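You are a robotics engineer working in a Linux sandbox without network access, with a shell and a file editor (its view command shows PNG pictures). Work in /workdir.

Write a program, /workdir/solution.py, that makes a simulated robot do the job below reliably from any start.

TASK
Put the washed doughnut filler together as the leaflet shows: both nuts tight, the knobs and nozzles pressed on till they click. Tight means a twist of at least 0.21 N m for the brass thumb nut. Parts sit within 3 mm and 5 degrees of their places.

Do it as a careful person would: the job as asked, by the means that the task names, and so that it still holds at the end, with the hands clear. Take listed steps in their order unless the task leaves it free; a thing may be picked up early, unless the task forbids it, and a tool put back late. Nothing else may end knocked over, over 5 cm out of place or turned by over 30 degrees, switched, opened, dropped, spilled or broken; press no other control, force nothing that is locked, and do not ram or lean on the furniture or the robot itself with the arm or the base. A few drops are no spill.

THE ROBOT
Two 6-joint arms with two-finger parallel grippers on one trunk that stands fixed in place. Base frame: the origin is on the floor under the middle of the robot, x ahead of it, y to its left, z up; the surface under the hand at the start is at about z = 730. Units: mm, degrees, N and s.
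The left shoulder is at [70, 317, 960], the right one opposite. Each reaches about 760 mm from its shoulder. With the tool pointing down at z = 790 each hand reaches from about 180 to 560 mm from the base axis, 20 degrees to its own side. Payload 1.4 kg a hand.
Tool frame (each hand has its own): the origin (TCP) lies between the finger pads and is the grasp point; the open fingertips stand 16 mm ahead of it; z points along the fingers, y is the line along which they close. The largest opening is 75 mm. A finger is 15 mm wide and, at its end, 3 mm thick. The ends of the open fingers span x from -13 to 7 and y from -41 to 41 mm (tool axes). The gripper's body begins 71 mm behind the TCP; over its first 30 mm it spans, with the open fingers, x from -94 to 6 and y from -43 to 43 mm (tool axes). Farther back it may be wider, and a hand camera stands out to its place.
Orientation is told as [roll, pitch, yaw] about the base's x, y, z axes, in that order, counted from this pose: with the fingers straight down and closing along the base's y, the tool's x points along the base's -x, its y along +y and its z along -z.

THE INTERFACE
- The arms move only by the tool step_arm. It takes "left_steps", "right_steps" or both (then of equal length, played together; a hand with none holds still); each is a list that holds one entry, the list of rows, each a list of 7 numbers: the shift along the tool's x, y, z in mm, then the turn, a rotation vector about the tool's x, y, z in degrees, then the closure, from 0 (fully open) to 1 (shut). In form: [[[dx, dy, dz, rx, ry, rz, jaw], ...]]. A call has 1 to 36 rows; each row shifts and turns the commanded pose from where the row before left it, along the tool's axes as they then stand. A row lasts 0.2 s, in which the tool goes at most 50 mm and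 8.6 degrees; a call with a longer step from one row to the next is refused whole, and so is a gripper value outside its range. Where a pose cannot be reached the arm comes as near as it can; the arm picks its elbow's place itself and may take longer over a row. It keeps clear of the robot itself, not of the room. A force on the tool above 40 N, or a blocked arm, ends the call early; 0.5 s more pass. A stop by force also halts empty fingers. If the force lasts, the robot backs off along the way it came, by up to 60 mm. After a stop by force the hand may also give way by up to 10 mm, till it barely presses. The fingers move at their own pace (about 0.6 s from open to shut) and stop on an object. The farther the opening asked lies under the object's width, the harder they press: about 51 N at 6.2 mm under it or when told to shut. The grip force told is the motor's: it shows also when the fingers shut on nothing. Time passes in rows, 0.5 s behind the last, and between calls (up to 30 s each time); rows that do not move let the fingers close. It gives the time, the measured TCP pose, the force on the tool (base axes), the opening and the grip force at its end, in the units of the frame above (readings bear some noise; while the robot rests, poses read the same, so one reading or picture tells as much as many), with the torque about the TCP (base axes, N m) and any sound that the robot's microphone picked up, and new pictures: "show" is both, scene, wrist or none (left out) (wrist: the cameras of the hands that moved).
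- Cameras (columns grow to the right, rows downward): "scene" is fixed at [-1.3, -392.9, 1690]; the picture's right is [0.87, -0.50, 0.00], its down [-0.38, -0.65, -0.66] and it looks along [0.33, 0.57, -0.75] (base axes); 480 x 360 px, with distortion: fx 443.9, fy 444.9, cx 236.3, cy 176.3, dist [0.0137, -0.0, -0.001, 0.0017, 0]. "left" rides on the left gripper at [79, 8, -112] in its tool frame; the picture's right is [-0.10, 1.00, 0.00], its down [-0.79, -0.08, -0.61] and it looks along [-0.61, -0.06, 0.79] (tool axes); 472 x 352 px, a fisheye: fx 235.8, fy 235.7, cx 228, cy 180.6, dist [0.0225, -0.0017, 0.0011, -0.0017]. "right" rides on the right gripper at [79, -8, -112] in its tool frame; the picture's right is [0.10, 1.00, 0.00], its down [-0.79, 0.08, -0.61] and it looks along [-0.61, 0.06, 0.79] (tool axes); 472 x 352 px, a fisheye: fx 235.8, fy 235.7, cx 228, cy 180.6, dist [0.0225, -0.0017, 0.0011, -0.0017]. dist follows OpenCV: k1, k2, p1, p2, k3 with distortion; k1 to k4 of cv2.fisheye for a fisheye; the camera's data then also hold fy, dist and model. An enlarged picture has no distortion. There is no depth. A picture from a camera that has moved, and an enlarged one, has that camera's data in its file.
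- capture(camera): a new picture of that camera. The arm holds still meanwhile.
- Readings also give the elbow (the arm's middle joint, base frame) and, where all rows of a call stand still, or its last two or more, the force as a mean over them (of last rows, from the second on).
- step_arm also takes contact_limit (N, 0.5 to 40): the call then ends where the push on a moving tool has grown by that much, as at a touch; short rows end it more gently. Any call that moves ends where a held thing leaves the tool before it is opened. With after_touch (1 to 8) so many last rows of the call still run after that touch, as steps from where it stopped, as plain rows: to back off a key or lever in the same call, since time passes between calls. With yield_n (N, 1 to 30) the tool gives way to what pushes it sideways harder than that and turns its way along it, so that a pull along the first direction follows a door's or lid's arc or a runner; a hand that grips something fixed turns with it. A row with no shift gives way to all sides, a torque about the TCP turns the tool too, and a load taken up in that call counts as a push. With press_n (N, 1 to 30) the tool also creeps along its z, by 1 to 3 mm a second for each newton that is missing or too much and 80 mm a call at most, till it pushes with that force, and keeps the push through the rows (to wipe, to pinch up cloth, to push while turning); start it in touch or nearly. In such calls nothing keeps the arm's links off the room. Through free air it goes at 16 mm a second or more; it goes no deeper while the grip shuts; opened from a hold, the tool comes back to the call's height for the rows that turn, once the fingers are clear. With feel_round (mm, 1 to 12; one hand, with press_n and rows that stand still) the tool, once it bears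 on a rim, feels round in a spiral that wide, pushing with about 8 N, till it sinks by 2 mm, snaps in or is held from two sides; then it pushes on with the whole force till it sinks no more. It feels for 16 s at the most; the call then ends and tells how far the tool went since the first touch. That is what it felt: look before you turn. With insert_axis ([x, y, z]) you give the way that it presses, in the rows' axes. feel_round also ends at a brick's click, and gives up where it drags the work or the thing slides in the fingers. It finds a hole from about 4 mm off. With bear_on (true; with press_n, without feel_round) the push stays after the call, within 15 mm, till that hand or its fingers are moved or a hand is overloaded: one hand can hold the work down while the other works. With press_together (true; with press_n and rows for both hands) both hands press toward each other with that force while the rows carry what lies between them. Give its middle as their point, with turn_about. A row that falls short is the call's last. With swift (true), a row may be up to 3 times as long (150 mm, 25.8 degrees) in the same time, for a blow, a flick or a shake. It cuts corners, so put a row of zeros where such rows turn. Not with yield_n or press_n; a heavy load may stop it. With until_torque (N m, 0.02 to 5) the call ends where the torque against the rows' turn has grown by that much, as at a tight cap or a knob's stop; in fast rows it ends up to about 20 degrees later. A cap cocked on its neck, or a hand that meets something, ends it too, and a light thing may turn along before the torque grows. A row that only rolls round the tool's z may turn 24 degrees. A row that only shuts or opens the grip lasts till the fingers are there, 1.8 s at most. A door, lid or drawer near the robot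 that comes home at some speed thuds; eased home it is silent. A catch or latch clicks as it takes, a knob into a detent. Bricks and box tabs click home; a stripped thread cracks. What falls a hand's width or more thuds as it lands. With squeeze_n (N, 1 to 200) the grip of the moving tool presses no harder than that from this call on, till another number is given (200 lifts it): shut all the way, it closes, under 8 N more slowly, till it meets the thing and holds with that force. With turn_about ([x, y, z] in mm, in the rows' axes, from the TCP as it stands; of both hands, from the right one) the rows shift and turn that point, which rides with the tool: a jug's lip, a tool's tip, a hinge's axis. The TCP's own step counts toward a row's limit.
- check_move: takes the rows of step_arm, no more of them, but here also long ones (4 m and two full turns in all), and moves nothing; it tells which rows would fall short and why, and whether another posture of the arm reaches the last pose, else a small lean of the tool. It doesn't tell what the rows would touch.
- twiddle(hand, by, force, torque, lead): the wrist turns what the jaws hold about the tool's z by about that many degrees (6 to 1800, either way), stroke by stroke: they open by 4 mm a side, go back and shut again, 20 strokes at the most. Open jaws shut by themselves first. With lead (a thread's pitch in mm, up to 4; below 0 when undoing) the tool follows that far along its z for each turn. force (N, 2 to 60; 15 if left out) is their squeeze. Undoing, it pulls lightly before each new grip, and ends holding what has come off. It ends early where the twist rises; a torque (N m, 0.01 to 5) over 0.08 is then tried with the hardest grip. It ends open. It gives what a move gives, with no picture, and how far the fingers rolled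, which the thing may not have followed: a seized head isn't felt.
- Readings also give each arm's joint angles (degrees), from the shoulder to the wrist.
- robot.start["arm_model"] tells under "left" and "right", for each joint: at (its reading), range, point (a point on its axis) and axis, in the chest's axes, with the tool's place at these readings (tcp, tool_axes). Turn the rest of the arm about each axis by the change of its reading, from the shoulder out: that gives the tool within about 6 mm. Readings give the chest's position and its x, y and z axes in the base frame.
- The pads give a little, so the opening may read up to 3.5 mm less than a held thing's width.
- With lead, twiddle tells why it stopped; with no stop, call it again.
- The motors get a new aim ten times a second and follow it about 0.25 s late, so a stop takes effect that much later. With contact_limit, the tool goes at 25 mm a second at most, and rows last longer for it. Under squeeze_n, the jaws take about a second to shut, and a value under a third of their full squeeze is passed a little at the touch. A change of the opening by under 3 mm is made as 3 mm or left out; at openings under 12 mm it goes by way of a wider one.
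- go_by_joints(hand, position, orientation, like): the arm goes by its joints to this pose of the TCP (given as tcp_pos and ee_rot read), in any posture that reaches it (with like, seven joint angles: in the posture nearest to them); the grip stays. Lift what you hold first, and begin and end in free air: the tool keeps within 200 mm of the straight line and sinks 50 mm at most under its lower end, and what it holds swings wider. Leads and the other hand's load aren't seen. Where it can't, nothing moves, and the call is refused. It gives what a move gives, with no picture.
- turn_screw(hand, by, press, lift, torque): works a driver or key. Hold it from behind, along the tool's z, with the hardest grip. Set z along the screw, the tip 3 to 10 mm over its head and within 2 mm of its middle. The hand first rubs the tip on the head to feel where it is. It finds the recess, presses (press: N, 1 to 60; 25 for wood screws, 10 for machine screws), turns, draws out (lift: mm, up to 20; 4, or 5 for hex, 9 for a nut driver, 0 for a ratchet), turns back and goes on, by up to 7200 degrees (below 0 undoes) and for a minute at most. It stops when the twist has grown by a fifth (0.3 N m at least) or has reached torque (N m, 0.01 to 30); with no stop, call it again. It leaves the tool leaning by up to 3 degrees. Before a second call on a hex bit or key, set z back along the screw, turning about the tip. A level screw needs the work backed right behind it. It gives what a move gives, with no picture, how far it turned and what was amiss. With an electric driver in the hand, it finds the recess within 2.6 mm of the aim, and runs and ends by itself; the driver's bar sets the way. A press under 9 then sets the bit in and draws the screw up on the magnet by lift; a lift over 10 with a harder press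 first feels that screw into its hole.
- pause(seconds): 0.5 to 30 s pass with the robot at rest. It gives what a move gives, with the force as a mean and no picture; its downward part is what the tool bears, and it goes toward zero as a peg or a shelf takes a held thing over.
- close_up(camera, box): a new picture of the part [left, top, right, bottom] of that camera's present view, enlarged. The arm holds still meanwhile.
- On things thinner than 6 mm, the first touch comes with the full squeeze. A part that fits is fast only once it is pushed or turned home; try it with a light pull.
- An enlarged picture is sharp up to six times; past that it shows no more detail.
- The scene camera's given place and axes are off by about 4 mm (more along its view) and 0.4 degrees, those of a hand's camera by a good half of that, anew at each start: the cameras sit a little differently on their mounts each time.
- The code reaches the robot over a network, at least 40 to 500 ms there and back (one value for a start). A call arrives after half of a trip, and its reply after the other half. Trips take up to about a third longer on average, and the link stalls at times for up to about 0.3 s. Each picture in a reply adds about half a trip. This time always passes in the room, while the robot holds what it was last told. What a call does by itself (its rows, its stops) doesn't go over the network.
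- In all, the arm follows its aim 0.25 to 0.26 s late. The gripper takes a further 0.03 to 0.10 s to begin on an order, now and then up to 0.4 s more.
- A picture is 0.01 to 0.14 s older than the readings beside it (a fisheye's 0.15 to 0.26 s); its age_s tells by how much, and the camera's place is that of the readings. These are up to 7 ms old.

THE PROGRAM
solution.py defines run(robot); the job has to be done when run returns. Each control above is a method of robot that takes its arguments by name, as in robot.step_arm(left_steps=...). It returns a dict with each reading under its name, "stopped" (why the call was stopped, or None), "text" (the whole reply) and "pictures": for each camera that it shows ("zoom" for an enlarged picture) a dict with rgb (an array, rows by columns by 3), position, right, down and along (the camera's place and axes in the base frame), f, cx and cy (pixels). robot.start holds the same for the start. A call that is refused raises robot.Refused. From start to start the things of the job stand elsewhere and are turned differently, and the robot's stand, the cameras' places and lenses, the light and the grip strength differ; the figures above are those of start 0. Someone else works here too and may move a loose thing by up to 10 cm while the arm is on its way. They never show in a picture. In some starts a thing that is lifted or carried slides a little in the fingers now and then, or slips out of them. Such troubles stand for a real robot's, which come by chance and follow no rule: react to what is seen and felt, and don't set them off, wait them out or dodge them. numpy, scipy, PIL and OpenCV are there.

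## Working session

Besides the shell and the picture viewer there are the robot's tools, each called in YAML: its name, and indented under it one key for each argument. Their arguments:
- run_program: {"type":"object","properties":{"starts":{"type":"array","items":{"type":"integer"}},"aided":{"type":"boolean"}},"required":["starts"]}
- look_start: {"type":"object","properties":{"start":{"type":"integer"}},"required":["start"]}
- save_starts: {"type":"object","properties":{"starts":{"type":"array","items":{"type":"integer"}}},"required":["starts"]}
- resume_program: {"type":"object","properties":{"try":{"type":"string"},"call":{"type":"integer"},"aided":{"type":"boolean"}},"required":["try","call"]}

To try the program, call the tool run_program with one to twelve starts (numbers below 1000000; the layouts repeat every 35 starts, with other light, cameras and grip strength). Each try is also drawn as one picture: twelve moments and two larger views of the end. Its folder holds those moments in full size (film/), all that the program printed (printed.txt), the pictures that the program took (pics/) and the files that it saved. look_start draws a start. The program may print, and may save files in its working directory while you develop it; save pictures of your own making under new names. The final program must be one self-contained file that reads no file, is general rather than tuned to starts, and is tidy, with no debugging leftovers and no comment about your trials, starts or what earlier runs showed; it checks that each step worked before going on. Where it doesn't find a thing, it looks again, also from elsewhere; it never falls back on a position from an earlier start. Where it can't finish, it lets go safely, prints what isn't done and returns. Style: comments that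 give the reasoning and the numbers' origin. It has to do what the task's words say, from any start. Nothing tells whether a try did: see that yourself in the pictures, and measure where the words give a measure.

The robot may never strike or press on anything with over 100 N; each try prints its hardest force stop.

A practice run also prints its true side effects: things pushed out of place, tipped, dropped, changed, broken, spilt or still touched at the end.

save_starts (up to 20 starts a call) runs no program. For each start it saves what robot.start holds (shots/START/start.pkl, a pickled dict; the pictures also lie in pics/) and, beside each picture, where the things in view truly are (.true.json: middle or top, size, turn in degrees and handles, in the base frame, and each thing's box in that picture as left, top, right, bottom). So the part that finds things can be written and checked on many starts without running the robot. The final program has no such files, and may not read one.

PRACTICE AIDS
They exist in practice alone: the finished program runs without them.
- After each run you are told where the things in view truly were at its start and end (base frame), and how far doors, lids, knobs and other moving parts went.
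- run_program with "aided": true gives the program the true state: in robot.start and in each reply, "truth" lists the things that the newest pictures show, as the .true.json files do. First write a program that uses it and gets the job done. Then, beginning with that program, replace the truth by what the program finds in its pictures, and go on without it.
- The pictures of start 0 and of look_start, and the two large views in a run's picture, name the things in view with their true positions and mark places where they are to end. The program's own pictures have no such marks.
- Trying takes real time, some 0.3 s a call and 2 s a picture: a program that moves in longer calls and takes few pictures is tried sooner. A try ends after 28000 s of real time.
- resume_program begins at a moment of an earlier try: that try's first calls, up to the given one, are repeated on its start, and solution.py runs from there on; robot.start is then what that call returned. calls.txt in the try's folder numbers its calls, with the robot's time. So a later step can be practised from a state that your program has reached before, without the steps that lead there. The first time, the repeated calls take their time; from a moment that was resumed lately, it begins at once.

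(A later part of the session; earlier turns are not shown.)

```bash
cd /workdir; cat src/j_hands.py
```

```text
# ---------------------------------------------------------------------------------------------
# Taking parts and putting them in their places
# ---------------------------------------------------------------------------------------------
IN_HAND = (2, 0.3, 2, 0.5, 3, 0.5)   # between the pads a part may slide and pitch, but little else


class Seat:
    """A place for a part, in the body's frame, with z as the way out.

    The part goes in by `depth`, is slid on with up to `force`, and is let go `short` of its place.
    A resting place is a seat without any of these, where the part may lie any way up.
    """

    def __init__(self, kind, local, depth=0.0, force=0.0, short=0.0, attitude=np.eye(4), cost=0):
        self.kind, self.local, self.attitude, self.cost = kind, local, attitude, cost
        self.depth, self.force, self.short = depth, force, short
        self.part, self.needs_click = None, kind in (KNOB, NOZZLE)


class Hands(Bench):
    def mouth(self, seat):
        return self.body.pose @ seat.local

    def above(self, seat, height, off=(0, 0)):
        """The pose of a part at a height over its seat."""
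        return self.mouth(seat) @ shift((*off, height)) @ seat.attitude

    def offset(self, part, seat):
        """Where a part is, counted from its seat."""
        return place_of(inverse(self.mouth(seat)) @ part.pose)

    def skew(self, part, seat):
        goal = self.above(seat, 0)
        return norm(turn_of(inverse(self.spun_like(part, goal)) @ part.pose))

    def is_in(self, part, seat):
        """Whether a part has gone into its seat, if not all the way."""
        *off, height = self.offset(part, seat)
        return seat.depth and norm(off) < 4.5 and height < seat.depth - 3 and self.skew(part, seat) < 8

    @staticmethod
    def spun_like(part, goal):
        """Of all poses that look like the goal, the one that the part comes to by the least turn."""
        pose = part.pose
        if part.kind is BALL:
            wanted = pose.copy()
        elif part.kind.is_round:
            wanted = swing(pose[:3, 2], goal[:3, 2]) @ pose
        else:
            wanted = min(goal @ part.kind.spins, key=lambda spun: norm(turn_of(inverse(spun) @ pose)))
        wanted[:3, 3] = place_of(goal)
        return wanted

    def aim(self, arm, goal):
        """The tool pose that brings the held part to a pose."""
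        return self.spun_like(arm.load, goal) @ inverse(arm.load.local)

    def release_height(self, arm, seat):
        """A ball that has slid up between the pads is let go that much higher, or the fingers would jam."""
        slid = place_of(arm.load.pose) - place_of(arm.hand.pose @ inverse(arm.load.grasp.pose))
        return seat.short + max(slid[2], 0) * (seat.kind is BALL and seat.depth > 0)

    def seat_efforts(self, arm, part, seat, grasps, wanted=True):
        # Between the spigots and the robot's own stand, the hand has to make do with less room.
        ahead, back_off = (7, 25) if seat.kind is NOZZLE and seat.depth else (12, BACK_OFF)
        way_out, solids = (seat.depth - seat.short + ahead) * self.mouth(seat)[:3, 2], self.scene.solids([part])
        return efforts(arm, self.above(seat, seat.short) @ part.kind.spins, grasps, way_out, solids, wanted, back_off)

    def pick(self, arm, part, grasp, tool, doubt):
        """Go to a part, see just where it is, and grip it."""
        arm.grip(grasp.opening)
        skin, eye = apply(part.pose, part.shape.skin), place_of(tool @ shift(-BACK_OFF * Z) @ arm.camera.local)
        hidden = doubt is not SUNK and in_sight(self.scene.solids([part]), skin, eye).mean() < 0.55
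        if hidden or doubt is not SUNK and angle(eye - place_of(part.pose), Z) > 55:
            self.look_over(part, doubt)
            doubt = SEATED    # known that well now
        if arm is self.right:    # it seldom works, so it first learns its own errors from wide views
            for spot in place_of(self.flat_tray.pose), place_of(part.pose):
                self.go_to_see((spot + 30 * Z + 20 * circle(5), Z), arm=arm, stay=False)
                self.look(arm)
        arm.travel(tool @ shift(-BACK_OFF * Z))
        if hidden:
            self.look(arm)
        else:
            self.confirm(arm, part, doubt)
        spins = part.pose @ part.kind.spins @ grasp.pose
        planned = tool  # dev
        tool = spins[np.argmin(norm(turn_of(inverse(spins) @ tool)))]
        room = arm.gaps(arm.readings_for(tool), grasp.opening, self.scene.solids([part])).min()
        note("pick", part, tool, twist_between(planned, tool, place_of(tool)), room)
        if room < -1:
            raise Mishap(f"the {part.kind.name} lies otherwise than it seemed")
        arm.settle(tool @ shift(-25 * Z), 3)
        try:
            arm.settle(tool, 1.3)
            arm.grip(0)
            note("gripped", arm.opening, grasp.width)
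            if not -min(5, 0.6 * grasp.width) < arm.opening - grasp.width < 2.5:
                raise Mishap(f"the fingers missed the {part.kind.name}")
        except Mishap:
            arm.back_off(max(grasp.opening, arm.opening + 8))
            raise
        arm.load, part.grasp, part.gripped = part, grasp, arm.opening
        # The pads centre and square the part between them; along them it stays where it was.
        off = place_of(inverse(arm.hand.pose) @ part.pose) - place_of(inverse(grasp.pose))
        self.scene.reset(part, arm.hand, shift(off * [1, 0, 1]) @ inverse(grasp.pose), IN_HAND)

    def look_close(self, arm, seat, slide=4):
        """Enlarged looks at the held part and its seat. The part may have slid and pitched that far."""
        part = arm.load
        poses = np.array([part.pose, self.above(seat, seat.depth / 2)])
        points, steps = apply(poses, part.shape.hull).reshape(-1, 3), np.arange(-slide, slide + 0.1, 0.8)
        views = [self.look(arm, points, [part]), *self.side_views(part, points)]
        pitches = np.outer(range(-slide, slide + 1, 4), Y)
        return refit(self.scene, part, IN_HAND, views, lattice(steps, [0], steps), pitches)

    def bring(self, arm, seat):
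        """Carry the held part to just before its seat, and see how it lies in the fingers."""
        part = arm.load
        costs, tools = self.seat_efforts(arm, part, seat, [part.grasp])
        if not np.isfinite(costs[0]):
            raise Mishap(f"the {part.kind.name} cannot be brought there as it is held")
        ahead = np.outer(np.add((16, 13, 10, 7), seat.depth - seat.short), self.mouth(seat)[:3, 2])
        arm.travel(arm.first_free(shift(ahead) @ tools[0]))
        self.look(arm, without=[part])
        plain = PLAIN * part.kind.is_round    # the fingers hide most of a slab's edges
        if self.look_close(arm, seat, 12) < plain:
            self.look_close(arm, seat, 24)
        hovers = [self.aim(arm, self.above(seat, seat.depth + more)) for more in (7, 5.5, 4)]
        arm.glide(arm.first_free(np.array(hovers)), 8)
        if self.look_close(arm, seat) < plain and seat.depth:
            raise Mishap(f"the {part.kind.name} is not held as it seemed")
        goal = self.aim(arm, self.above(seat, self.release_height(arm, seat)))
        room = arm.gaps(arm.readings_for(goal), arm.opening, self.scene.solids([part])).min()
        note("inhand", twist_between(inverse(part.grasp.pose), part.local, place_of(part.local)), room)
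        if room < -3:
            raise Mishap(f"the {part.kind.name} has slid too far in the fingers")

    def lean(self, arm, tool, force, point, pace):
        """Send the tool to a pose, and have it push on from there with a force at a point."""
        goal, onward = arm.readings_for(np.array([tool, shift(4 * unit(force)) @ tool]))
        arm.steer([goal + arm.sag() + (3 * (onward - goal)).clip(-FRICTION, FRICTION) + arm.give(force, point)], pace)

    def push(self, arm, seat, height, force, pace=4, off=(0, 0)):
        """Push the held part toward a height over its seat. Gives the height that it gets to."""
        inward = -self.mouth(seat)[:3, 2]
        tip = place_of(arm.load.pose) + seat.kind.size[2] / 2 * inward
        self.lean(arm, self.aim(arm, self.above(seat, height, off)), force * inward, tip, pace)
        return self.offset(arm.load, seat)[2]

    def enter(self, arm, seat):
        """Tap the held part lightly on its seat's mouth, at and round the aim, till it goes in."""
        # A nut's countersunk mouth may rest on the stud's round tip 5 mm down, and fall off it again.
        top, deep = seat.depth, seat.depth - (5.8 if seat.kind is NUT else 3.5)
        for count, off in enumerate([0 * X] * 2 + [*(1.3 * circle(4)), 0 * X, *(2.4 * circle(6))]):
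            if count in (2, 6):
                self.look_close(arm, seat)
            arm.settle(self.aim(arm, self.above(seat, top + 2.5, off[:2])), 0.8, 3)
            hover = self.offset(arm.load, seat)  # dev
            height = self.push(arm, seat, deep - 0.5, 1.5, off=off[:2])
            if deep <= height < deep + 2.5:    # it may be in, and only rubbing
                height = self.push(arm, seat, deep - (3 if seat.kind is NUT else 1.5), min(seat.force, 5), off=off[:2])
            note("tap", off, hover, self.offset(arm.load, seat), arm.reply["left_contact_force"])
            if height < deep:
                return
            top = max(seat.depth, height)
            arm.glide(self.aim(arm, self.above(seat, top + 6)))
        if seat.kind is KNOB and arm.load.has_fallen:    # its ends look much alike
            arm.load.local = arm.load.local @ turn(X, 180)
        raise Mishap(f"the {seat.kind.name} does not go in")

    def slide(self, arm, seat):
        """Push the held part on, harder whenever it stops, up to the seat's force."""
        force, height = 2, self.offset(arm.load, seat)[2]
        while True:
            before, height = height, self.push(arm, seat, max(height - 10, min(height, seat.short) - 1), force, 6)
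            note("slide", force, self.offset(arm.load, seat), self.skew(arm.load, seat), arm.reply["left_contact_force"])
            if before - height < 3 or height < -3:
                if force >= seat.force:
                    break
                force = min(force + 4, seat.force)
        if seat.kind is NUT and height < -6.5:    # only its boss takes the thread
            arm.load.local = arm.load.local @ shift(5 * Z) @ turn(X, 180)
            raise Mishap("the nut is upside down")
        # Any part is seen to in the next look, but a nozzle that is not on up to its catch would fall off.
        if seat.kind is NOZZLE and seat.depth:
            self.look_close(arm, seat)
            if self.offset(arm.load, seat)[2] > seat.short + 2:    # it has slid in the fingers instead
                self.push(arm, seat, seat.short - 1, seat.force, 6)
                self.look_close(arm, seat)
            height = self.offset(arm.load, seat)[2]
            note("on", self.offset(arm.load, seat), self.skew(arm.load, seat))
        if height > seat.short + (4 if seat.kind is NOZZLE else 9):
            raise Mishap(f"the {seat.kind.name} sticks on its way in")

    def click(self, arm, seat, point):
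        """Thrust at a part that the hand bears on, till it clicks. That takes some 15 N."""
        clicks = arm.clicks
        for force in 13, 17, 21:
            if arm.clicks == clicks:
                arm.thrust(-force * self.mouth(seat)[:3, 2], point)
                note("thrust", force, arm.clicks - clicks, arm.hand.pose)
        seat.needs_click = arm.clicks == clicks

    def prod(self, arm, part, seat):
        """Click a nozzle home with the flat back of a finger, where a grip has no room to do it."""
        inward, pose = -self.mouth(seat)[:3, 2], self.above(seat, self.offset(part, seat)[2])
        costs, tools = efforts(arm, pose @ part.kind.spins, PRODS, -12 * inward, self.scene.solids([part]))
        if not np.isfinite(costs.min()):
            raise Mishap("there is no room to push the nozzle")
        tool, tip = tools[costs.argmin()], place_of(pose) - part.kind.size[2] / 2 * inward
        note("prod", costs, tool)
        if arm.gaps(arm.joints, 0, self.scene.solids()).min() < 3:    # the nozzle is still between the fingers
            self.go_to_see((apply(pose, part.shape.skin), Z), within=part, stay=False)
        arm.grip(0, 20)
        arm.travel(shift(-12 * inward) @ tool @ shift(-25 * Z))
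        self.look(arm)
        arm.settle(shift(-6 * inward) @ tool, 2)
        try:
            self.lean(arm, tool, 3 * inward, tip, 6)
            touch = twist_between(tool, arm.hand.pose, tip)[:3]
            note("touch", touch)
            if touch @ inward > 9:
                raise Mishap("the finger missed the nozzle")
            self.click(arm, seat, tip)
        finally:
            arm.glide(shift(-12 * inward) @ tool)
            arm.glide(shift(-12 * inward) @ tool @ shift(-25 * Z))

    def put(self, arm, seat):
        """Put the held part in a seat and let go of it."""
        part = arm.load
        if not self.is_in(part, seat):
            self.bring(arm, seat)
            if seat.force:
                self.enter(arm, seat)
        if seat.force:
            self.slide(arm, seat)
            if part.kind is KNOB and seat.needs_click:
                self.click(arm, seat, place_of(part.pose))
        else:
            arm.settle(self.aim(arm, self.above(seat, self.release_height(arm, seat) or 2.5)), 1.5)
            if not seat.short:   # till the bench takes its weight
                self.push(arm, seat, -0.5, part.kind.weight + 0.3)
        self.scene.set_down(part, self.above(seat, seat.short * bool(seat.force)), SUNK)
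        arm.load, part.lie = None, LEVEL
        arm.back_off(part.grasp.opening)
```

```bash
cd /workdir; cat src/f_arm.py
```

```text
# ---------------------------------------------------------------------------------------------
# An arm
# ---------------------------------------------------------------------------------------------
DOWN = np.diag([-1.0, 1, -1, 1])    # the tool with its fingers straight down
BACK_OFF = 45.0                     # the hand comes and goes along its fingers by this much
CLEAR, GRAZING = 0.8, -0.7          # the room that the fingers should have, and will do if nothing else helps
# From robot.start["arm_model"]: the way to each joint, its axis, and the way on to the TCP.
LINKS = shift([(0, 0, 0), (20, 0, 0), (0, 0, 264), (245, 0, 60), (0, 0, -74), (0, 0, 0)])
AXES = np.array([Z, Y, Y, Y, X, Z])
FLANGE = shift((-44, 0, -166.3)) @ DOWN
# The joints' ranges, counted from those links, less 4 degrees for the readings' errors.
LOWEST, HIGHEST = np.array([[-140, -84, -62, -174, -84, -114], [140, 114, 81, -6, 84, 114]])
# The joints are springs (N m a degree, from the force readings), and stick till their aim leads
# by the angles of FRICTION. Sideways the tool gives some 5 mm for a newton, so it is pushed by
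# leading each joint's aim by just the angle that the wanted force takes.
STIFFNESS = np.radians([80, 80, 80, 10, 10, 10])
FRICTION = np.array([0.18, 0.38, 0.28, 0.33, 0.16, 0.2])
LEVERS = np.array([6, 7, 6, 3, 3, 1.5])    # about how far the hand moves for a degree of each joint
# A finger from its tip backward: z, how far it reaches toward -x, and how thick it is.
FINGER = np.array([(16, -8.5, 2.8), (11, -12.5, 3.7), (6, -16, 4.5), (0, -20.5, 5.5), (-7, -27, 6.7),
                   (-15, -34, 8.7), (-25, -43, 13), (-36, -56, 18), (-49, -85, 22), (-62, -92, 22)])


def finger_shape(side):
    """The outline that a finger shows its camera; y counts from the finger's inner face."""
    shape = Shape(2.5)
    inner = [(3, 0.15, 16), (-8, 0.15, 16), (-19, 0.15, 1.5), (-42, 1.6, -24.5)]
    outer = [(4.5, 2.8, 16), (5, 7.6, -12.5), (4.2, 17.3, -37)]
    for corners in np.array(inner) * [1, side, 1], np.array(outer) * [1, side, 1]:
        for a, b in zip(corners, corners[1:]):
            shape.line(a, b)
    shape.line((3.7, 0.5 * side, 16), (3.7, 2.3 * side, 16))
    return shape


def hand_spheres():
    """Spheres (x, y, z, radius) that cover the hand, each with the side to which it opens."""
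    rows = []
    for z in (14.6, 10.5, 6, 1, -5, -12, -21, -32, -44, -57):
        far, thick = (np.interp(-z, -FINGER[:, 0], FINGER[:, i]) for i in (1, 2))
        r = thick / 2
        rows += [(x, side * r, z, r, side) for side in (1, -1)
                 for x in np.linspace(far + r, 5 - r, 3 if z > 0 else 4)]
    rows += [(x, side * y, z, 2, side) for x, z in ((-85, -48), (-93, -55), (-93, -63))    # the fingers' heels
             for y in (2, 20) for side in (1, -1)]
    # Farther from the fingertips the pose is less sure, so these are 3 mm larger than the parts.
    rows += [(x, side * 24, -74, 3, side) for x in (-94, -44, 6) for side in (1, -1)]      # carriers
    rows += [(*corner, 3, 0) for corner in lattice((-94, 6), (-43, 43), (-71, -101))]      # palm
    rows += [(*middle, 23, 0) for middle in lattice((-75, -44, -13), (-24, 24), [-89])]
    rows += [(-44, 0, -125, 34, 0), (-44, 0, -166, 37, 0), (-85, 0, -120, 22, 0)]          # motors
    rows += [(85, y, -123, 21, 0) for y in (-9, 9)] + [(x, 0, -112, 14, 0) for x in (20, 48)]    # camera
    rows += [(x, y, z, 4, 0) for x, z in ((88, -102), (101, -128), (69, -119)) for y in (-26, 26)]
    return np.array(rows)


HAND = hand_spheres()
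# The corners of camera, fingers and palm that the robot keeps off its own stand.
CORNERS = np.array([(x, y, z) for x, z in ((88, -102), (94, -115), (101, -128), (75, -148)) for y in (26, -10)]
                   + [(x, side * y, z) for side in (1, -1) for x, y, z in
                      ((6, 20, 16), (6, 25, -14), (6, 42, -55), (6, 43, -100), (-92, 42, -52))], float)
# Spheres that cover the arm's long links, and the motor that stands out ahead of the wrist.
UPPER_ARM = np.array([(0, 0, z, 45.0) for z in (70, 140, 210, 280)])
FOREARM = np.array([(x, 0, 60.0, 45) for x in (65, 125, 185, 245)])
WRIST = np.array([(45, 0, -30, 26), (55, 0, -74, 34), *[(82, 20 * y, 20 * z - 74, 15) for y, z, _ in circle(6)]])


def joints_of(poses, shoulder):
    """Joint angles for tool poses, as the motors would read them; NaN where out of reach."""
    wrist = apply(poses, np.array([[-44, 0, -166.3]]))[..., 0, :] - shoulder
    swivel = np.degrees(np.arctan2(wrist[..., 1], wrist[..., 0]))
    axes = turn(Z, -swivel) @ poses @ DOWN
    pitch = np.arctan2(axes[..., 0, 2], axes[..., 2, 2])
    out = norm(wrist[..., :2]) - 20 + 74 * np.sin(pitch)
    up = wrist[..., 2] + 74 * np.cos(pitch)
    forearm = np.hypot(245, 60)
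    cosine = (out ** 2 + up ** 2 - 264 ** 2 - forearm ** 2) / (2 * 264 * forearm)
    bend = np.arccos(np.where(np.abs(cosine) < 1, cosine, np.nan))
    lean = np.arctan2(out, up) - np.arctan2(forearm * np.sin(bend), 264 + forearm * np.cos(bend))
    elbow = bend + np.arctan2(60, 245) - np.pi / 2
    angles = [lean, elbow, pitch - lean - elbow, np.arcsin(np.clip(-axes[..., 1, 2], -1, 1)),
              np.arctan2(axes[..., 1, 0], axes[..., 1, 1])]
    return np.stack([swivel, *np.degrees(angles)], -1)


def leeway(joints):
    """How far the joint nearest to its limit is from it; below 0 where out of reach."""
    return np.nan_to_num(np.minimum(joints - LOWEST, HIGHEST - joints).min(-1), nan=-90)


def tool_at(arm, azimuth, radius, height, tilt, yaw=0.0):
    """A pose told round the arm's shoulder: tilt leans the fingertips away from it."""
    place = shift(np.stack(np.broadcast_arrays(radius, 0, height), -1))
    return shift(arm.shoulder * [1, 1, 0]) @ turn(Z, azimuth) @ place @ turn(Y, -tilt) @ turn(Z, yaw) @ DOWN


class Mishap(Exception):
    """A step did not go as meant."""


class Arm:
    # What is left of the readings' error once the joints' offsets are known. It changes over
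    # some 100 mm of travel.
    WOBBLE = (0.7, 0.7, 0.7, 0.17, 0.17, 0.17)

    def __init__(self, robot, scene, side):
        self.robot, self.scene, self.side = robot, scene, side
        self.shoulder = np.array([60.0, 300 if side == "left" else -300, 960])
        # Each joint reads up to a few degrees wrong, and the whole arm sags a little.
        self.foot = scene.add(None, np.eye(4), (2, 2, 1, 0.7, 0.7, 0))
        self.foot.motion = shift(self.shoulder)
        self.links = []
        for axis in AXES:
            doubt = np.concatenate([[0.6] * 3, 0.25 + 1.4 * axis])
            self.links.append(scene.add(([self.foot] + self.links)[-1], np.eye(4), doubt))
        self.flange = scene.add(self.links[-1], np.eye(4), (2.5, 2.5, 2.5, 0.3, 0.3, 1.5))
        self.flange.motion = FLANGE
        self.hand = scene.add(self.flange, np.eye(4), self.WOBBLE)
        self.fingers = [Frame(self.hand, np.eye(4), None, finger_shape(side)) for side in (1, -1)]
        self.reading, self.jaw, self.load, self.clicks = None, 0.0, None, 0
        self.read(robot.start)
        self.aims, self.bias = self.joints, np.zeros(6)
        picture = robot.start["pictures"][side]
        self.camera = scene.add(self.hand, inverse(self.reading) @ camera_of(picture), (2, 2, 2, 0.25, 0.25, 0.25))
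        self.lens = View(picture, self.camera)    # to tell what a pose would show
        self.white, self.other, self.chance = None, None, np.random.default_rng(0)
        self.snags = np.zeros((0, 6))    # joint readings that the arm has failed to get to
        self.margin = CLEAR              # the least room for the fingers round a part

    def read(self, reply):
        """Take in a reply's readings."""
        self.reply, before = reply, self.reading
        self.reading = shift(reply[self.side + "_tcp_pos"])
        angles = Rotation.from_euler("xyz", reply[self.side + "_ee_rot"], degrees=True)
        self.reading[:3, :3] = angles.as_matrix() @ DOWN[:3, :3]
        self.joints = joints_of(self.reading, self.shoulder)
        self.opening = reply[self.side + "_grip_width"]
        for link, motion in zip(self.links, LINKS @ turn(AXES, self.joints)):
            link.motion = motion
        for finger, side in zip(self.fingers, (1, -1)):
            finger.motion = shift(side * self.opening / 2 * Y)
        if before is not None:
            travel = norm(twist_between(before, self.reading, place_of(before)) * [1, 1, 1, 3, 3, 3])
            self.scene.fade(self.hand, np.exp(-travel / 150), self.WOBBLE)

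    def chain(self, joints, true=True):
        """The poses of the six links and of the tool at these joint readings."""
        pose, poses = (self.foot.pose if true else self.foot.motion), []
        for i, link in enumerate(self.links):
            pose = pose @ LINKS[i] @ turn(AXES[i], joints[..., i]) @ (link.local if true else np.eye(4))
            poses.append(pose)
        return poses + [pose @ FLANGE @ (self.flange.local @ self.hand.local if true else np.eye(4))]

    def blinds(self, open_fingers=False):
        """The corners of the hand's parts that stand in its camera's view."""
        wide = self.opening / 2 + 20
        pieces = [np.vstack([lattice((-60, 7), (-wide, 0, wide), [-56]), lattice((-60, 15), (-45, 45), (-75, -130))])]
        if not open_fingers:
            corners = np.array([(x, y, z) for z, far, thick in FINGER for x in (far, 5) for y in (0, thick)])
            pieces += [(corners + self.opening / 2 * Y) * [1, side, 1] for side in (1, -1)]
        return [apply(self.hand.pose, piece) for piece in pieces]

    def view(self, picture):
        if self.white is None:   # the first picture, over the bench, shows how the camera sits on the hand
            view = View(picture, self.camera, self.blinds(True))
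            self.scene.fit(self.fingers, [view], 8, 10, self.scene.first_guess(self.fingers, view))
            self.white = view.white
        return View(picture, self.camera, self.blinds(), self.white)

    def screens(self):
        """Boxes that cover the arm, as it stands in the fixed camera's view."""
        shape = Shape()
        for (front, _, _), (back, far, thick) in zip(FINGER, [*FINGER[1:-1], (-78, -94, 27)]):
            for side in 1, -1:
                faces = side * (self.opening / 2 + np.array([-1, thick + 2]))
                shape.box((far - 2, 7), sorted(faces), (back, front + 2))
        covers = zip([self.hand, *self.links[1:4]], (HAND[HAND[:, 3] > 13], UPPER_ARM, FOREARM, WRIST), (3, 15, 15, 8))
        return shape.solids_at(self.hand.pose) + [(frame.pose @ shift(sphere[:3]), np.full(3, sphere[3] + more), False)
                                                  for frame, spheres, more in covers for sphere in spheres]

    def readings_for(self, poses):
        """The joint readings at which the tool truly has these poses."""
        joints = joints_of(poses, self.shoulder)
        for _ in range(2):
            joints = np.where(np.isnan(joints).any(-1, keepdims=True), (LOWEST + HIGHEST) / 2, joints)
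            miss = inverse(self.chain(joints)[-1]) @ self.chain(joints, False)[-1]
            joints = joints_of(poses @ miss, self.shoulder)
        return joints

    def spare(self, joints):
        """The leeway in degrees, or the mm left to the stand less 4, whichever is less."""
        links = self.chain(np.nan_to_num(joints), False)
        corners = gap(STAND.solids, apply(links[-1], CORNERS * [1, np.sign(self.shoulder[1]), 1]))
        wrist = gap(STAND.solids, np.stack([place_of(links[3]), place_of(links[4])], -2), 80) - 45
        # A joint's stop goes by its true angle, the robot's own limit by its reading.
        offsets = (turn_of(np.array([link.local for link in self.links])) * AXES).sum(1)
        return np.min([leeway(joints), leeway(joints + offsets), corners.min(-1) - 4, wrist.min(-1) - 4], 0)

    def first_free(self, poses):
        """The first of these poses that the arm has reach and room for, or else the best of them."""
        joints = self.readings_for(poses)
        room = self.gaps(np.nan_to_num(joints), self.opening, self.scene.solids([self.load])).min(1)
        return poses[np.argmax(np.minimum(self.spare(joints), room).clip(max=1))]

    def gaps(self, joints, opening, solids, loaded=False):
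        """How far each sphere of the arm, and each point of its load, is from the solids."""
        links = self.chain(joints)
        hand = HAND[:, :3] + np.multiply.outer(np.divide(opening, 2), HAND[:, 4:] * Y)
        gaps = [gap(solids, apply(links[-1], hand), 57) - HAND[:, 3]]
        gaps += [gap(solids, apply(link, spheres[:, :3]), 65) - spheres[:, 3]
                 for link, spheres in ((links[2], FOREARM), (links[3], WRIST))]
        if loaded and self.load:
            gaps.append(gap(solids + STAND.solids, apply(links[-1] @ self.load.local, self.load.shape.hull), 22) - 2)
        return np.concatenate(gaps, -1)

    def call(self, control, **arguments):
        try:
            reply = getattr(self.robot, control)(**arguments)
        except self.robot.Refused as refusal:
            raise Mishap(f"a move was refused: {refusal}") from None
        self.read(reply)
        self.clicks += "snap" in str(reply.get("heard"))
        return reply

    def relax(self):
        """Command the pose that the arm has. That ends any push, and makes the command known."""
        self.aims, reply = self.joints, self.reply
        self.call("go_by_joints", hand=self.side, position=list(reply[self.side + "_tcp_pos"]),
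                  orientation=list(reply[self.side + "_ee_rot"]))

    def play(self, aims, **options):
        """Command these joint angles, one row for each set."""
        poses = self.chain(np.array([self.aims, *aims]), False)[-1]
        steps = inverse(poses[:-1]) @ poses[1:]
        rows = np.column_stack([place_of(steps), turn_of(steps), [self.jaw] * len(steps)])
        self.aims = aims[-1]
        for first in range(0, len(rows), 36):
            options[self.side + "_steps"] = [rows[first:first + 36].tolist()]
            reply = self.call("step_arm", **options)
            stopped = reply["stopped"] or ("out of reach" in reply["text"] and "the arm fell short")
            if stopped:
                self.relax()
            if self.load and self.opening < min(self.load.gripped - 3, 0.75 * self.load.gripped):
                part, self.load = self.load, None
                part.has_fallen = True
                self.scene.lose(part)
                if self.opening > 2:    # it has sunk onto something, and they have shut on a thinner piece of it
                    self.back_off(part.grasp.opening)
                raise Mishap(f"the {part.kind.name} slipped out of the fingers")
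            if stopped:
                raise Mishap(stopped)

    def grip(self, opening, squeeze=200):
        self.jaw = float(np.clip(1 - opening / 75, 0, 1))
        self.play([self.aims], squeeze_n=squeeze)

    def held(self):
        """The grasp on the load, as it has turned out."""
        return Grasp(inverse(self.load.local), self.load.grasp.width, self.load.grasp.opening)

    def give(self, force, point, torque=0 * Z):
        """How far each joint's aim has to lead for a force at a point (N) and a torque (N m)."""
        links = np.array(self.chain(self.joints)[:6])
        axes = (links[:, :3, :3] @ AXES[..., None])[..., 0]
        return (np.cross(axes, point - place_of(links)) @ force / 1000 + axes @ torque) / STIFFNESS

    def sag(self):
        """The lead that carries the arm's unbalanced weight and its load."""
        return self.bias + (self.give(self.load.kind.weight * Z, place_of(self.load.pose)) if self.load else 0)

    def steer(self, corners, pace, rest=1, **options):
        """Take the aims through these corners at `pace` mm a row, setting off and stopping gently."""
        aims = np.vstack([np.linspace(a, b, 40) for a, b in zip([self.aims, *corners], corners)])
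        poses = self.chain(aims, False)[-1]
        steps = inverse(poses[:-1]) @ poses[1:]
        # A degree counts as 5 mm, which keeps a row under its limits of 50 mm and 8.6 degrees.
        way = np.cumsum([0, *np.maximum(norm(place_of(steps)), 5 * norm(turn_of(steps)))])
        count = np.arange(int(way[-1] / pace) + 3)
        speeds = np.minimum(np.minimum(count, count[::-1]) + 1, 3)
        marks = way[-1] * np.cumsum([*speeds, *[0] * rest]) / speeds.sum()
        self.play(np.transpose([np.interp(marks, way, angles) for angles in aims.T]), **options)

    def thrust(self, force, point):
        """Push for a moment. Leading the arm that far for longer would be taken for a blocked arm."""
        rise = np.linspace(0, 1, 2 + int(norm(force) / 4))    # 4 N take up to 35 mm and 7.5 degrees
        self.play(self.aims + np.outer([*rise[1:], 1, 1, *rise[-2::-1]], self.give(force, point)))

    def follow(self, corners, pace, **options):
        """Go through these joint readings in free air. Each aim leads by the joint's friction."""
        corners, start, sag = np.array(corners), self.joints, self.sag()
        legs = np.diff([start, *corners], axis=0)
        lead, leads = (self.aims - start - sag).clip(-FRICTION / 2, FRICTION / 2), []
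        for leg in legs:
            lead = np.where(np.abs(leg) > 0.1, FRICTION * np.tanh(leg / 0.25), lead)
            leads.append(lead)
        self.snags = np.vstack([self.snags, corners[-1]])    # till it has got there
        self.steer(corners + leads + sag, pace, **options)
        if np.abs(corners[-1] - self.joints).max() > 3:    # once more, from a command that is surely known
            self.relax()
            self.steer([corners[-1] + lead + sag], 12)
        miss = corners[-1] - self.joints
        if np.abs(miss).max() > 3:
            self.relax()
            raise Mishap("the arm did not get where it was sent")
        self.bias, self.snags = (self.bias + 0.2 * miss.clip(-1, 1)).clip(-1.5, 1.5), self.snags[:-1]

    def glide(self, target, pace=12):
        """Go straight to a pose near by."""
        count = 1 + int(norm(place_of(target) - place_of(self.hand.pose)) / 15)
        joints = self.readings_for(between(self.hand.pose, target, np.linspace(0, 1, count + 1)[1:]))
        if self.spare(joints).min() < min(-6, self.spare(self.joints) - 1):
            raise Mishap("a pose is out of reach")
        self.follow(joints, pace)

    def settle(self, target, within, tries=4):
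        """Glide to a pose, and again as long as the joints' friction leaves the tool off it."""
        for _ in range(tries):
            self.glide(target, 8)
            miss = twist_between(self.hand.pose, target, place_of(target))
            note("settle", miss)
            if norm(miss[:3] * [1, 1, 0.6]) < within and norm(miss[3:]) < within:
                break

    def back_off(self, opening):
        """End any push, open the fingers, and draw them back."""
        self.steer([self.joints + self.sag()], 10, 0)
        self.grip(opening)
        self.glide(self.first_free(self.hand.pose @ shift(np.outer((BACK_OFF, 35, 25), -Z))))

    def park(self):
        """Hold the hand high up and to its own side."""
        joints = joints_of(tool_at(self, 25 * np.sign(self.shoulder[1]), 260, 1000, 4), self.shoulder)
        if np.abs(joints - self.joints).max() > 4:
            self.find_way(joints)

    def travel(self, target):
        """Go to a pose far off. Only one arm is over the bench at a time, so the two never meet."""
        joints = self.readings_for(target)
        if self.spare(joints) < -4:
            raise Mishap("a pose is out of reach")
        self.other.park()
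        self.find_way(joints)

    def peril(self, joints):
        """How bad a slip of the load would be at these joint readings: 0 where it would stay where it falls."""
        if not self.load:
            return 0 * joints[..., 0]
        poses = inverse(self.scene.anchor.pose) @ self.chain(joints)[-1] @ self.load.local
        fall, (x, y, _) = apply(poses, self.load.shape.hull)[..., 2].min(-1), np.moveaxis(place_of(poses), -1, 0)
        # 35 mm clear a small part that nobody has seen. What falls off the bench or into the hopper is lost.
        return (fall - 35).clip(0) / 50 + (-150 - x).clip(0) / 20 + 5 * ((abs(x - 85) < 50) & (abs(y) < 100))

    def find_way(self, goal):
        """Go to joint readings by way of corners, which are bred at random till the way is short and clear.

        A load is also kept low and away from where it would be lost, which takes a third corner and more breeding.
        """
        ends, count = np.array([self.joints, goal]), 3 if self.load else 2
        solids, opening = self.scene.solids([self.load]), max(self.opening, 75 * (1 - self.jaw))

        def room(joints):
            return np.concatenate([self.gaps(joints, opening, solids, True), self.spare(joints)[..., None] + 10], -1)

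        def judge(starts, stops, shares):
            """The cost of these legs, by how much they come too near to things, and the load's peril."""
            joints = starts[..., None, :] + shares[:, None] * (stops - starts)[..., None, :]
            gaps, from_ends = room(joints), norm((joints[..., None, :] - ends) * LEVERS)[..., None]
            # All should keep 18 mm off and must keep the least, but near an end no more than it does there.
            lack = ((at_ends + 0.15 * from_ends).min(-2).clip(max=18) - gaps).clip(0)
            fault = ((at_ends + 0.02 * from_ends - slack).min(-2).clip(max=least) - gaps).clip(0).max(-1).sum(-1)
            lengths = norm((stops - starts) * LEVERS)
            return np.sum([lengths * (1 + (lack.max(-1) ** 2).mean(-1) / 4) + 300 * fault, fault,
                           lengths * self.peril(joints).mean(-1)], 2)

        # Leaning the shoulder back lifts the hand, and bending the elbow draws it in.
        lifts = [ends + (0, -lean, bend, lean - bend, 0, 0)
                 for lean, bend in ((0, 0), (8, 0), (18, 0), (30, 8), (42, 20), (8, -15))]
        lifts += [self.readings_for(shift(up * Z) @ self.chain(ends)[-1] @ shift(-back * Z))
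                  for up, back in ((70, 0), (15, 70))]
        lifts = np.where(np.isnan(lifts).any(-1, keepdims=True), ends, lifts)
        at_ends, near_end = room(ends), np.linspace(0.2, 1, 10) ** 2
        between_corners = np.linspace(0, 1, 8 + int(norm((goal - self.joints) * LEVERS) / 25))
        # Out of a nook there is no wide way, so narrower ones are allowed by and by.
        for (least, slack), generation in itertools.product([(7, 1), (3, 2), (1, 3), (0, 5)], range(10 * count)):
            if not generation:
                corners = np.linspace(*np.swapaxes(lattice(lifts[:, 0], lifts[:, 1]), 0, 1), count, axis=1)
            corners = corners.clip(LOWEST - 2, HIGHEST + 2)
            costs, faults, perils = (judge(ends, corners[:, [0, -1]], near_end)
                                     + judge(corners[:, :-1], corners[:, 1:], between_corners))
            best = (costs + perils).argmin()
            length = norm(np.diff([ends[0], *corners[best], ends[1]], axis=0) * LEVERS).sum()
            is_good = costs[best] < (1.3 + 0.3 * generation) * length + 30 and perils[best] < 0.2 * length
            if not faults[best] and (is_good or generation > 8 * count - 1):
                note("travel", generation + 20 * (7 - least), length, costs[best], perils[best])
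                is_narrow = costs[best] > 2 * length + 30    # then it is taken at half the pace
                return self.follow([*corners[best], ends[1]], (28 if self.load else 38) / (1 + is_narrow))
            corners = np.concatenate([corners[[best]], self.offspring(corners[best])])
        raise Mishap("there is no clear way")

    def offspring(self, corners):
        """24 sets of corners near these, by 2 to 150 mm. With a load, every other one only shifts the tool."""
        moved = self.chance.random((24, len(corners), 1)) < 1.4 / len(corners)
        steps = np.geomspace(2, 150, 24)[:, None, None] * moved * self.chance.normal(size=(24, *corners.shape))
        shifted = joints_of(shift(steps[..., :3]) @ self.chain(corners, False)[-1], self.shoulder)
        shifted[::2 if self.load else 1] = np.nan
        return np.where(np.isnan(shifted).any(-1, keepdims=True), corners + steps / LEVERS, shifted)


class Watcher:
    """The fixed camera. Enlarged, it shows from the side what a hand's camera sees only end on."""
    side, load = "scene", None
    # Things far apart are not known to fit together better than this, so each view is placed anew.
    WOBBLE = (2.5, 2.5, 2.5, 0, 0, 0)

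    def __init__(self, robot, scene, arms):
        picture = robot.start["pictures"][self.side]
        self.robot, self.scene, self.arms, self.white = robot, scene, arms, None
        self.mount = scene.add(None, camera_of(picture), (5, 5, 5, 0.4, 0.4, 0.4))
        self.camera = scene.add(self.mount, np.eye(4), self.WOBBLE)
        self.lens = View(picture, self.camera)

    def screens(self):
        return STAND.solids + [box for arm in self.arms for box in arm.screens()]

    def view(self, picture):
        self.scene.fade(self.camera, 0, self.WOBBLE)
        view = View(picture, self.camera, (), self.white, self.screens())
        self.white = view.white
        return view
```

```bash
cd /workdir; ls src; grep -n "capture\|close_up" src/*.py; grep -n "^def gap" -A22 src/*.py; grep -n "def solids_at" -A8 src/*.py; grep -n "def solids" -A10 src/*.py; grep -n "def lost\|def confirm\|def tell_ends\|def look_over" -A32 src/i*.py src/h*.py src/g*.py | head -190
```

```text
a_math.py
b_shape.py
c_parts.py
d_view.py
e_scene.py
f_arm.py
g_search.py
h_grasp.py
i_bench.py
j_hands.py
k_job.py
src/i_bench.py:28:            return eye.view(eye.robot.capture(camera=eye.side)["pictures"][eye.side])
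src/i_bench.py:35:        return eye.view(eye.robot.close_up(camera=eye.side, box=box)["pictures"]["zoom"])
src/b_shape.py:104:def gap(solids, points, reach=30.0):
src/b_shape.py-105-    """Each point's distance from the nearest solid: below 0 inside, `reach` at the most."""
src/b_shape.py-106-    flat = points.reshape(-1, 3)
src/b_shape.py-107-    x, y, z = np.ascontiguousarray(flat.T, np.float32)
src/b_shape.py-108-    spans = [(c.min() - reach, c.max() + reach) for c in (x, y, z)]
src/b_shape.py-109-    result = np.full(len(flat), float(reach))
src/b_shape.py-110-    for frame, half, is_round in solids:
src/b_shape.py-111-        middle, size = place_of(frame), np.abs(frame[:3, :3]) @ half
src/b_shape.py-112-        if any(m + s < low or m - s > high for m, s, (low, high) in zip(middle, size, spans)):
src/b_shape.py-113-            continue
src/b_shape.py-114-        low, high = np.float32(middle - size - reach), np.float32(middle + size + reach)
src/b_shape.py-115-        near = np.flatnonzero((z < high[2]) & (z > low[2]) & (x < high[0]) & (x > low[0])
src/b_shape.py-116-                              & (y < high[1]) & (y > low[1]))
src/b_shape.py-117-        local = np.abs((flat[near] - middle) @ frame[:3, :3])
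src/b_shape.py-118-        over = local - half
src/b_shape.py-119-        if is_round:
src/b_shape.py-120-            over = np.stack([norm(local[:, :2]) - half[0], over[:, 2]], 1)
src/b_shape.py-121-        result[near] = np.minimum(result[near], norm(np.maximum(over, 0)) + np.minimum(over.max(1), 0))
src/b_shape.py-122-    return result.reshape(points.shape[:-1])
src/b_shape.py-123-
src/b_shape.py-124-
src/b_shape.py-125-def in_sight(solids, points, eye, skin=0.7):
src/b_shape.py-126-    """Which points the eye sees. Solids lose a thin skin, so that their own edges show."""
src/b_shape.py:95:    def solids_at(self, pose):
src/b_shape.py-96-        return [(pose @ frame, half, is_round) for frame, half, is_round in self.solids]
src/b_shape.py-97-
src/b_shape.py-98-
src/b_shape.py-99-def circle(count):
src/b_shape.py-100-    a = np.arange(count) * 2 * np.pi / count
src/b_shape.py-101-    return np.stack([np.cos(a), np.sin(a), 0 * a], 1)
src/b_shape.py-102-
src/b_shape.py-103-
src/b_shape.py:95:    def solids_at(self, pose):
src/b_shape.py-96-        return [(pose @ frame, half, is_round) for frame, half, is_round in self.solids]
src/b_shape.py-97-
src/b_shape.py-98-
src/b_shape.py-99-def circle(count):
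src/b_shape.py-100-    a = np.arange(count) * 2 * np.pi / count
src/b_shape.py-101-    return np.stack([np.cos(a), np.sin(a), 0 * a], 1)
src/b_shape.py-102-
src/b_shape.py-103-
src/b_shape.py-104-def gap(solids, points, reach=30.0):
src/b_shape.py-105-    """Each point's distance from the nearest solid: below 0 inside, `reach` at the most."""
--
src/e_scene.py:70:    def solids(self, without=()):
src/e_scene.py-71-        return [s for thing in self.things if thing not in without for s in thing.shape.solids_at(thing.pose)]
src/e_scene.py-72-
src/e_scene.py-73-    def lever(self, frame, about):
src/e_scene.py-74-        """The matrix that turns the state into this frame's twist about a point."""
src/e_scene.py-75-        matrix = np.zeros((6, self.SIZE))
src/e_scene.py-76-        while frame:
src/e_scene.py-77-            if frame.slot:
src/e_scene.py-78-                base = frame.base
src/e_scene.py-79-                axes, arm = base[:3, :3], about - apply(base, frame.pivot[None])[0]
src/e_scene.py-80-                block = matrix[:, frame.slot]
src/i_bench.py:178:    def confirm(self, arm, part, doubt):
src/i_bench.py-179-        """Look at a part from where the hand is, and fit it anew. If it is not there, it is lost."""
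src/i_bench.py-180-        scene, hull = self.scene, part.shape.hull + 8 * unit(part.shape.hull)
src/i_bench.py-181-        views = [self.look(arm, without=[part]), self.look(arm, apply(part.pose, hull), [part]),
src/i_bench.py-182-                 *self.side_views(part, apply(part.pose, hull))]
src/i_bench.py-183-        scene.set_down(part, part.pose, doubt)
src/i_bench.py-184-        if doubt is SUNK:
src/i_bench.py-185-            shifts = lattice(*[np.arange(-2, 2.1)] * 2, np.arange(-4, 6.1)) @ part.local[:3, :3].T
src/i_bench.py-186-        else:
src/i_bench.py-187-            shifts = lattice(*[np.linspace(-1, 1, 41) * (2 if doubt is SEATED else 16)] * 2, [0])
src/i_bench.py-188-        if refit(scene, part, doubt, views, shifts) < PLAIN:
src/i_bench.py-189-            scene.lose(part)
src/i_bench.py-190-            raise Mishap(f"the {part.kind.name} is not where it was")
src/i_bench.py-191-        return views[1]
src/i_bench.py-192-
src/i_bench.py:193:    def look_over(self, part, doubt):
src/i_bench.py-194-        """Confirm a part from above. At a grazing angle, a shift along the line of sight does not show."""
src/i_bench.py-195-        self.go_to_see((apply(part.pose, part.shape.skin), Z), within=part)
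src/i_bench.py-196-        self.confirm(self.left, part, doubt)
src/i_bench.py-197-
src/i_bench.py:198:    def tell_ends(self, part, doubt):
src/i_bench.py-199-        """Confirm a part, and which way round it is, by the ring that only its foot shows."""
src/i_bench.py-200-        radius, heights = MARKS[part.kind]
src/i_bench.py-201-        ends = np.array([np.eye(4), turn(X, 180)]) @ shift(part.kind.size[2] / 2 * Z)
src/i_bench.py-202-        seen = self.go_to_see(*[(apply(end, 8 * circle(5) + Z), end[:3, 2]) for end in part.pose @ ends])
src/i_bench.py-203-        view = self.confirm(self.left, part, doubt)
src/i_bench.py-204-        end = part.pose @ ends[seen]
src/i_bench.py-205-        tangents = np.cross(Z, circle(30)) @ end[:3, :3].T
src/i_bench.py-206-        slack = np.full(30, 0.7 * view.focal[0] / norm(view.eye - place_of(end)))
src/i_bench.py-207-        ring = max(view.edges_near(view.lines(apply(end, radius * circle(30) + off), tangents), slack)[1].mean()
src/i_bench.py-208-                   for off in lattice((-1.5, 0, 1.5), (-1.5, 0, 1.5), heights))
src/i_bench.py-209-        note("ends", part, seen, ring)
src/i_bench.py-210-        if (ring > 0.3) != seen:    # most of it is found where it is there, and a tenth where it is not
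src/i_bench.py-211-            part.local = part.local @ shift(heights[-1] * Z) @ turn(X, 180)
src/i_bench.py-212-            self.confirm(self.left, part, doubt)
src/i_bench.py-213-
src/i_bench.py-214-    def best_fit(self, part, guesses, close):
src/i_bench.py-215-        """How a part lies, as (likeness, pose, doubt), by enlarged views and by guesses (pose, doubt)."""
src/i_bench.py-216-        scene, views, results = self.scene, self.views[-12:], []
src/i_bench.py-217-
src/i_bench.py-218-        def best_with(guesses):
src/i_bench.py-219-            for pose, doubt in guesses:
src/i_bench.py-220-                settle(scene, part, pose, doubt, views)
src/i_bench.py-221-                score = settle(scene, part, part.pose, doubt, close, 6)
src/i_bench.py-222-                results.append((score * (0.85 if doubt in (ASKEW, LEANING) else 1), part.pose, doubt))
src/i_bench.py-223-            return max(results, key=lambda result: result[0])
src/i_bench.py-224-
src/i_bench.py-225-        (score, pose, doubt), middle = best_with(guesses), place_of(guesses[0][0])
src/i_bench.py-226-        if score < 1.6 * PLAIN:    # it may lie otherwise than guessed
src/i_bench.py-227-            found = find_part(scene, part, [views[-1], *close], self.places(3, middle, 24), 2)
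src/i_bench.py-228-            score, pose, doubt = best_with(item[1:] for item in found)
src/i_bench.py-229-        if score < 1.6 * PLAIN and part.kind in SMALL:    # or any way at all, half in a pocket
src/i_bench.py-230-            middle = blot(scene, part, views + close, middle)
--
src/i_bench.py:287:    def lost(self, kind):
src/i_bench.py-288-        return [part for part in self.parts if part.kind is kind and part not in self.scene.things]
src/i_bench.py-289-
src/i_bench.py-290-    def find_parts(self, kinds, middle=None, radius=np.inf, holes=()):
src/i_bench.py-291-        """Look for the parts of these kinds whose place is not known, also in the given holes."""
src/i_bench.py-292-        self.scan(self.places(25, middle, radius), 12)
src/i_bench.py-293-        for view in self.views:
src/i_bench.py-294-            view.pose = view.camera.pose
src/i_bench.py-295-        for kind in kinds:
src/i_bench.py-296-            if self.lost(kind):
src/i_bench.py-297-                self.search(self.lost(kind), self.places(4, middle, radius), [*holes, *self.holders(kind)])
src/i_bench.py-298-
src/i_bench.py-299-
```

```bash
cd /workdir; ls -d runs/* 2>/dev/null | tail -5; ls | head -50; cat dev/ed.py; cat dev/build.py
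```

```text
runs/058_start416
runs/058_start417
runs/058_start418
runs/058_start419
runs/058_start420
dev
lg
pics
runs
shots
solution.py
src
src_old1
start0
tmp
tools.py
def sub(f,a,b):
    p='/workdir/src/'+f; s=open(p).read(); assert s.count(a)==1,(f,s.count(a),a); open(p,'w').write(s.replace(a,b))
"""Joins src/*.py into the single-file program, leaving out the development notes."""
import glob,re,ast,sys
out=[]
for f in sorted(glob.glob('/workdir/src/*.py')):
    lines=[l for l in open(f).read().rstrip('\n').split('\n') if not re.match(r'\s*note\(',l) and not l.endswith('# dev')]
    out.append('\n'.join(lines))
text='\n\n\n'.join(out)+'\n'
tree=ast.parse(text)
for fn in ast.walk(tree):
    if isinstance(fn,ast.FunctionDef):
        names=[n for n in ast.walk(fn) if isinstance(n,ast.Name)]
        unused={n.id for n in names if isinstance(n.ctx,ast.Store)}-{n.id for n in names if isinstance(n.ctx,ast.Load)}-{'_'}
        if unused: print('unused in',fn.name,unused)
words=re.findall(r'\w+',text)
for n in ast.walk(tree):
    if isinstance(n,(ast.FunctionDef,ast.ClassDef)) and words.count(n.name)<2 and not n.name.startswith('__'): print('never used',n.name)
open(sys.argv[1] if len(sys.argv)>1 else '/workdir/solution.py','w').write(text)
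print(len(text.split('\n')),'lines; over 120:',sum(len(l)>120 for l in text.split('\n')))
```

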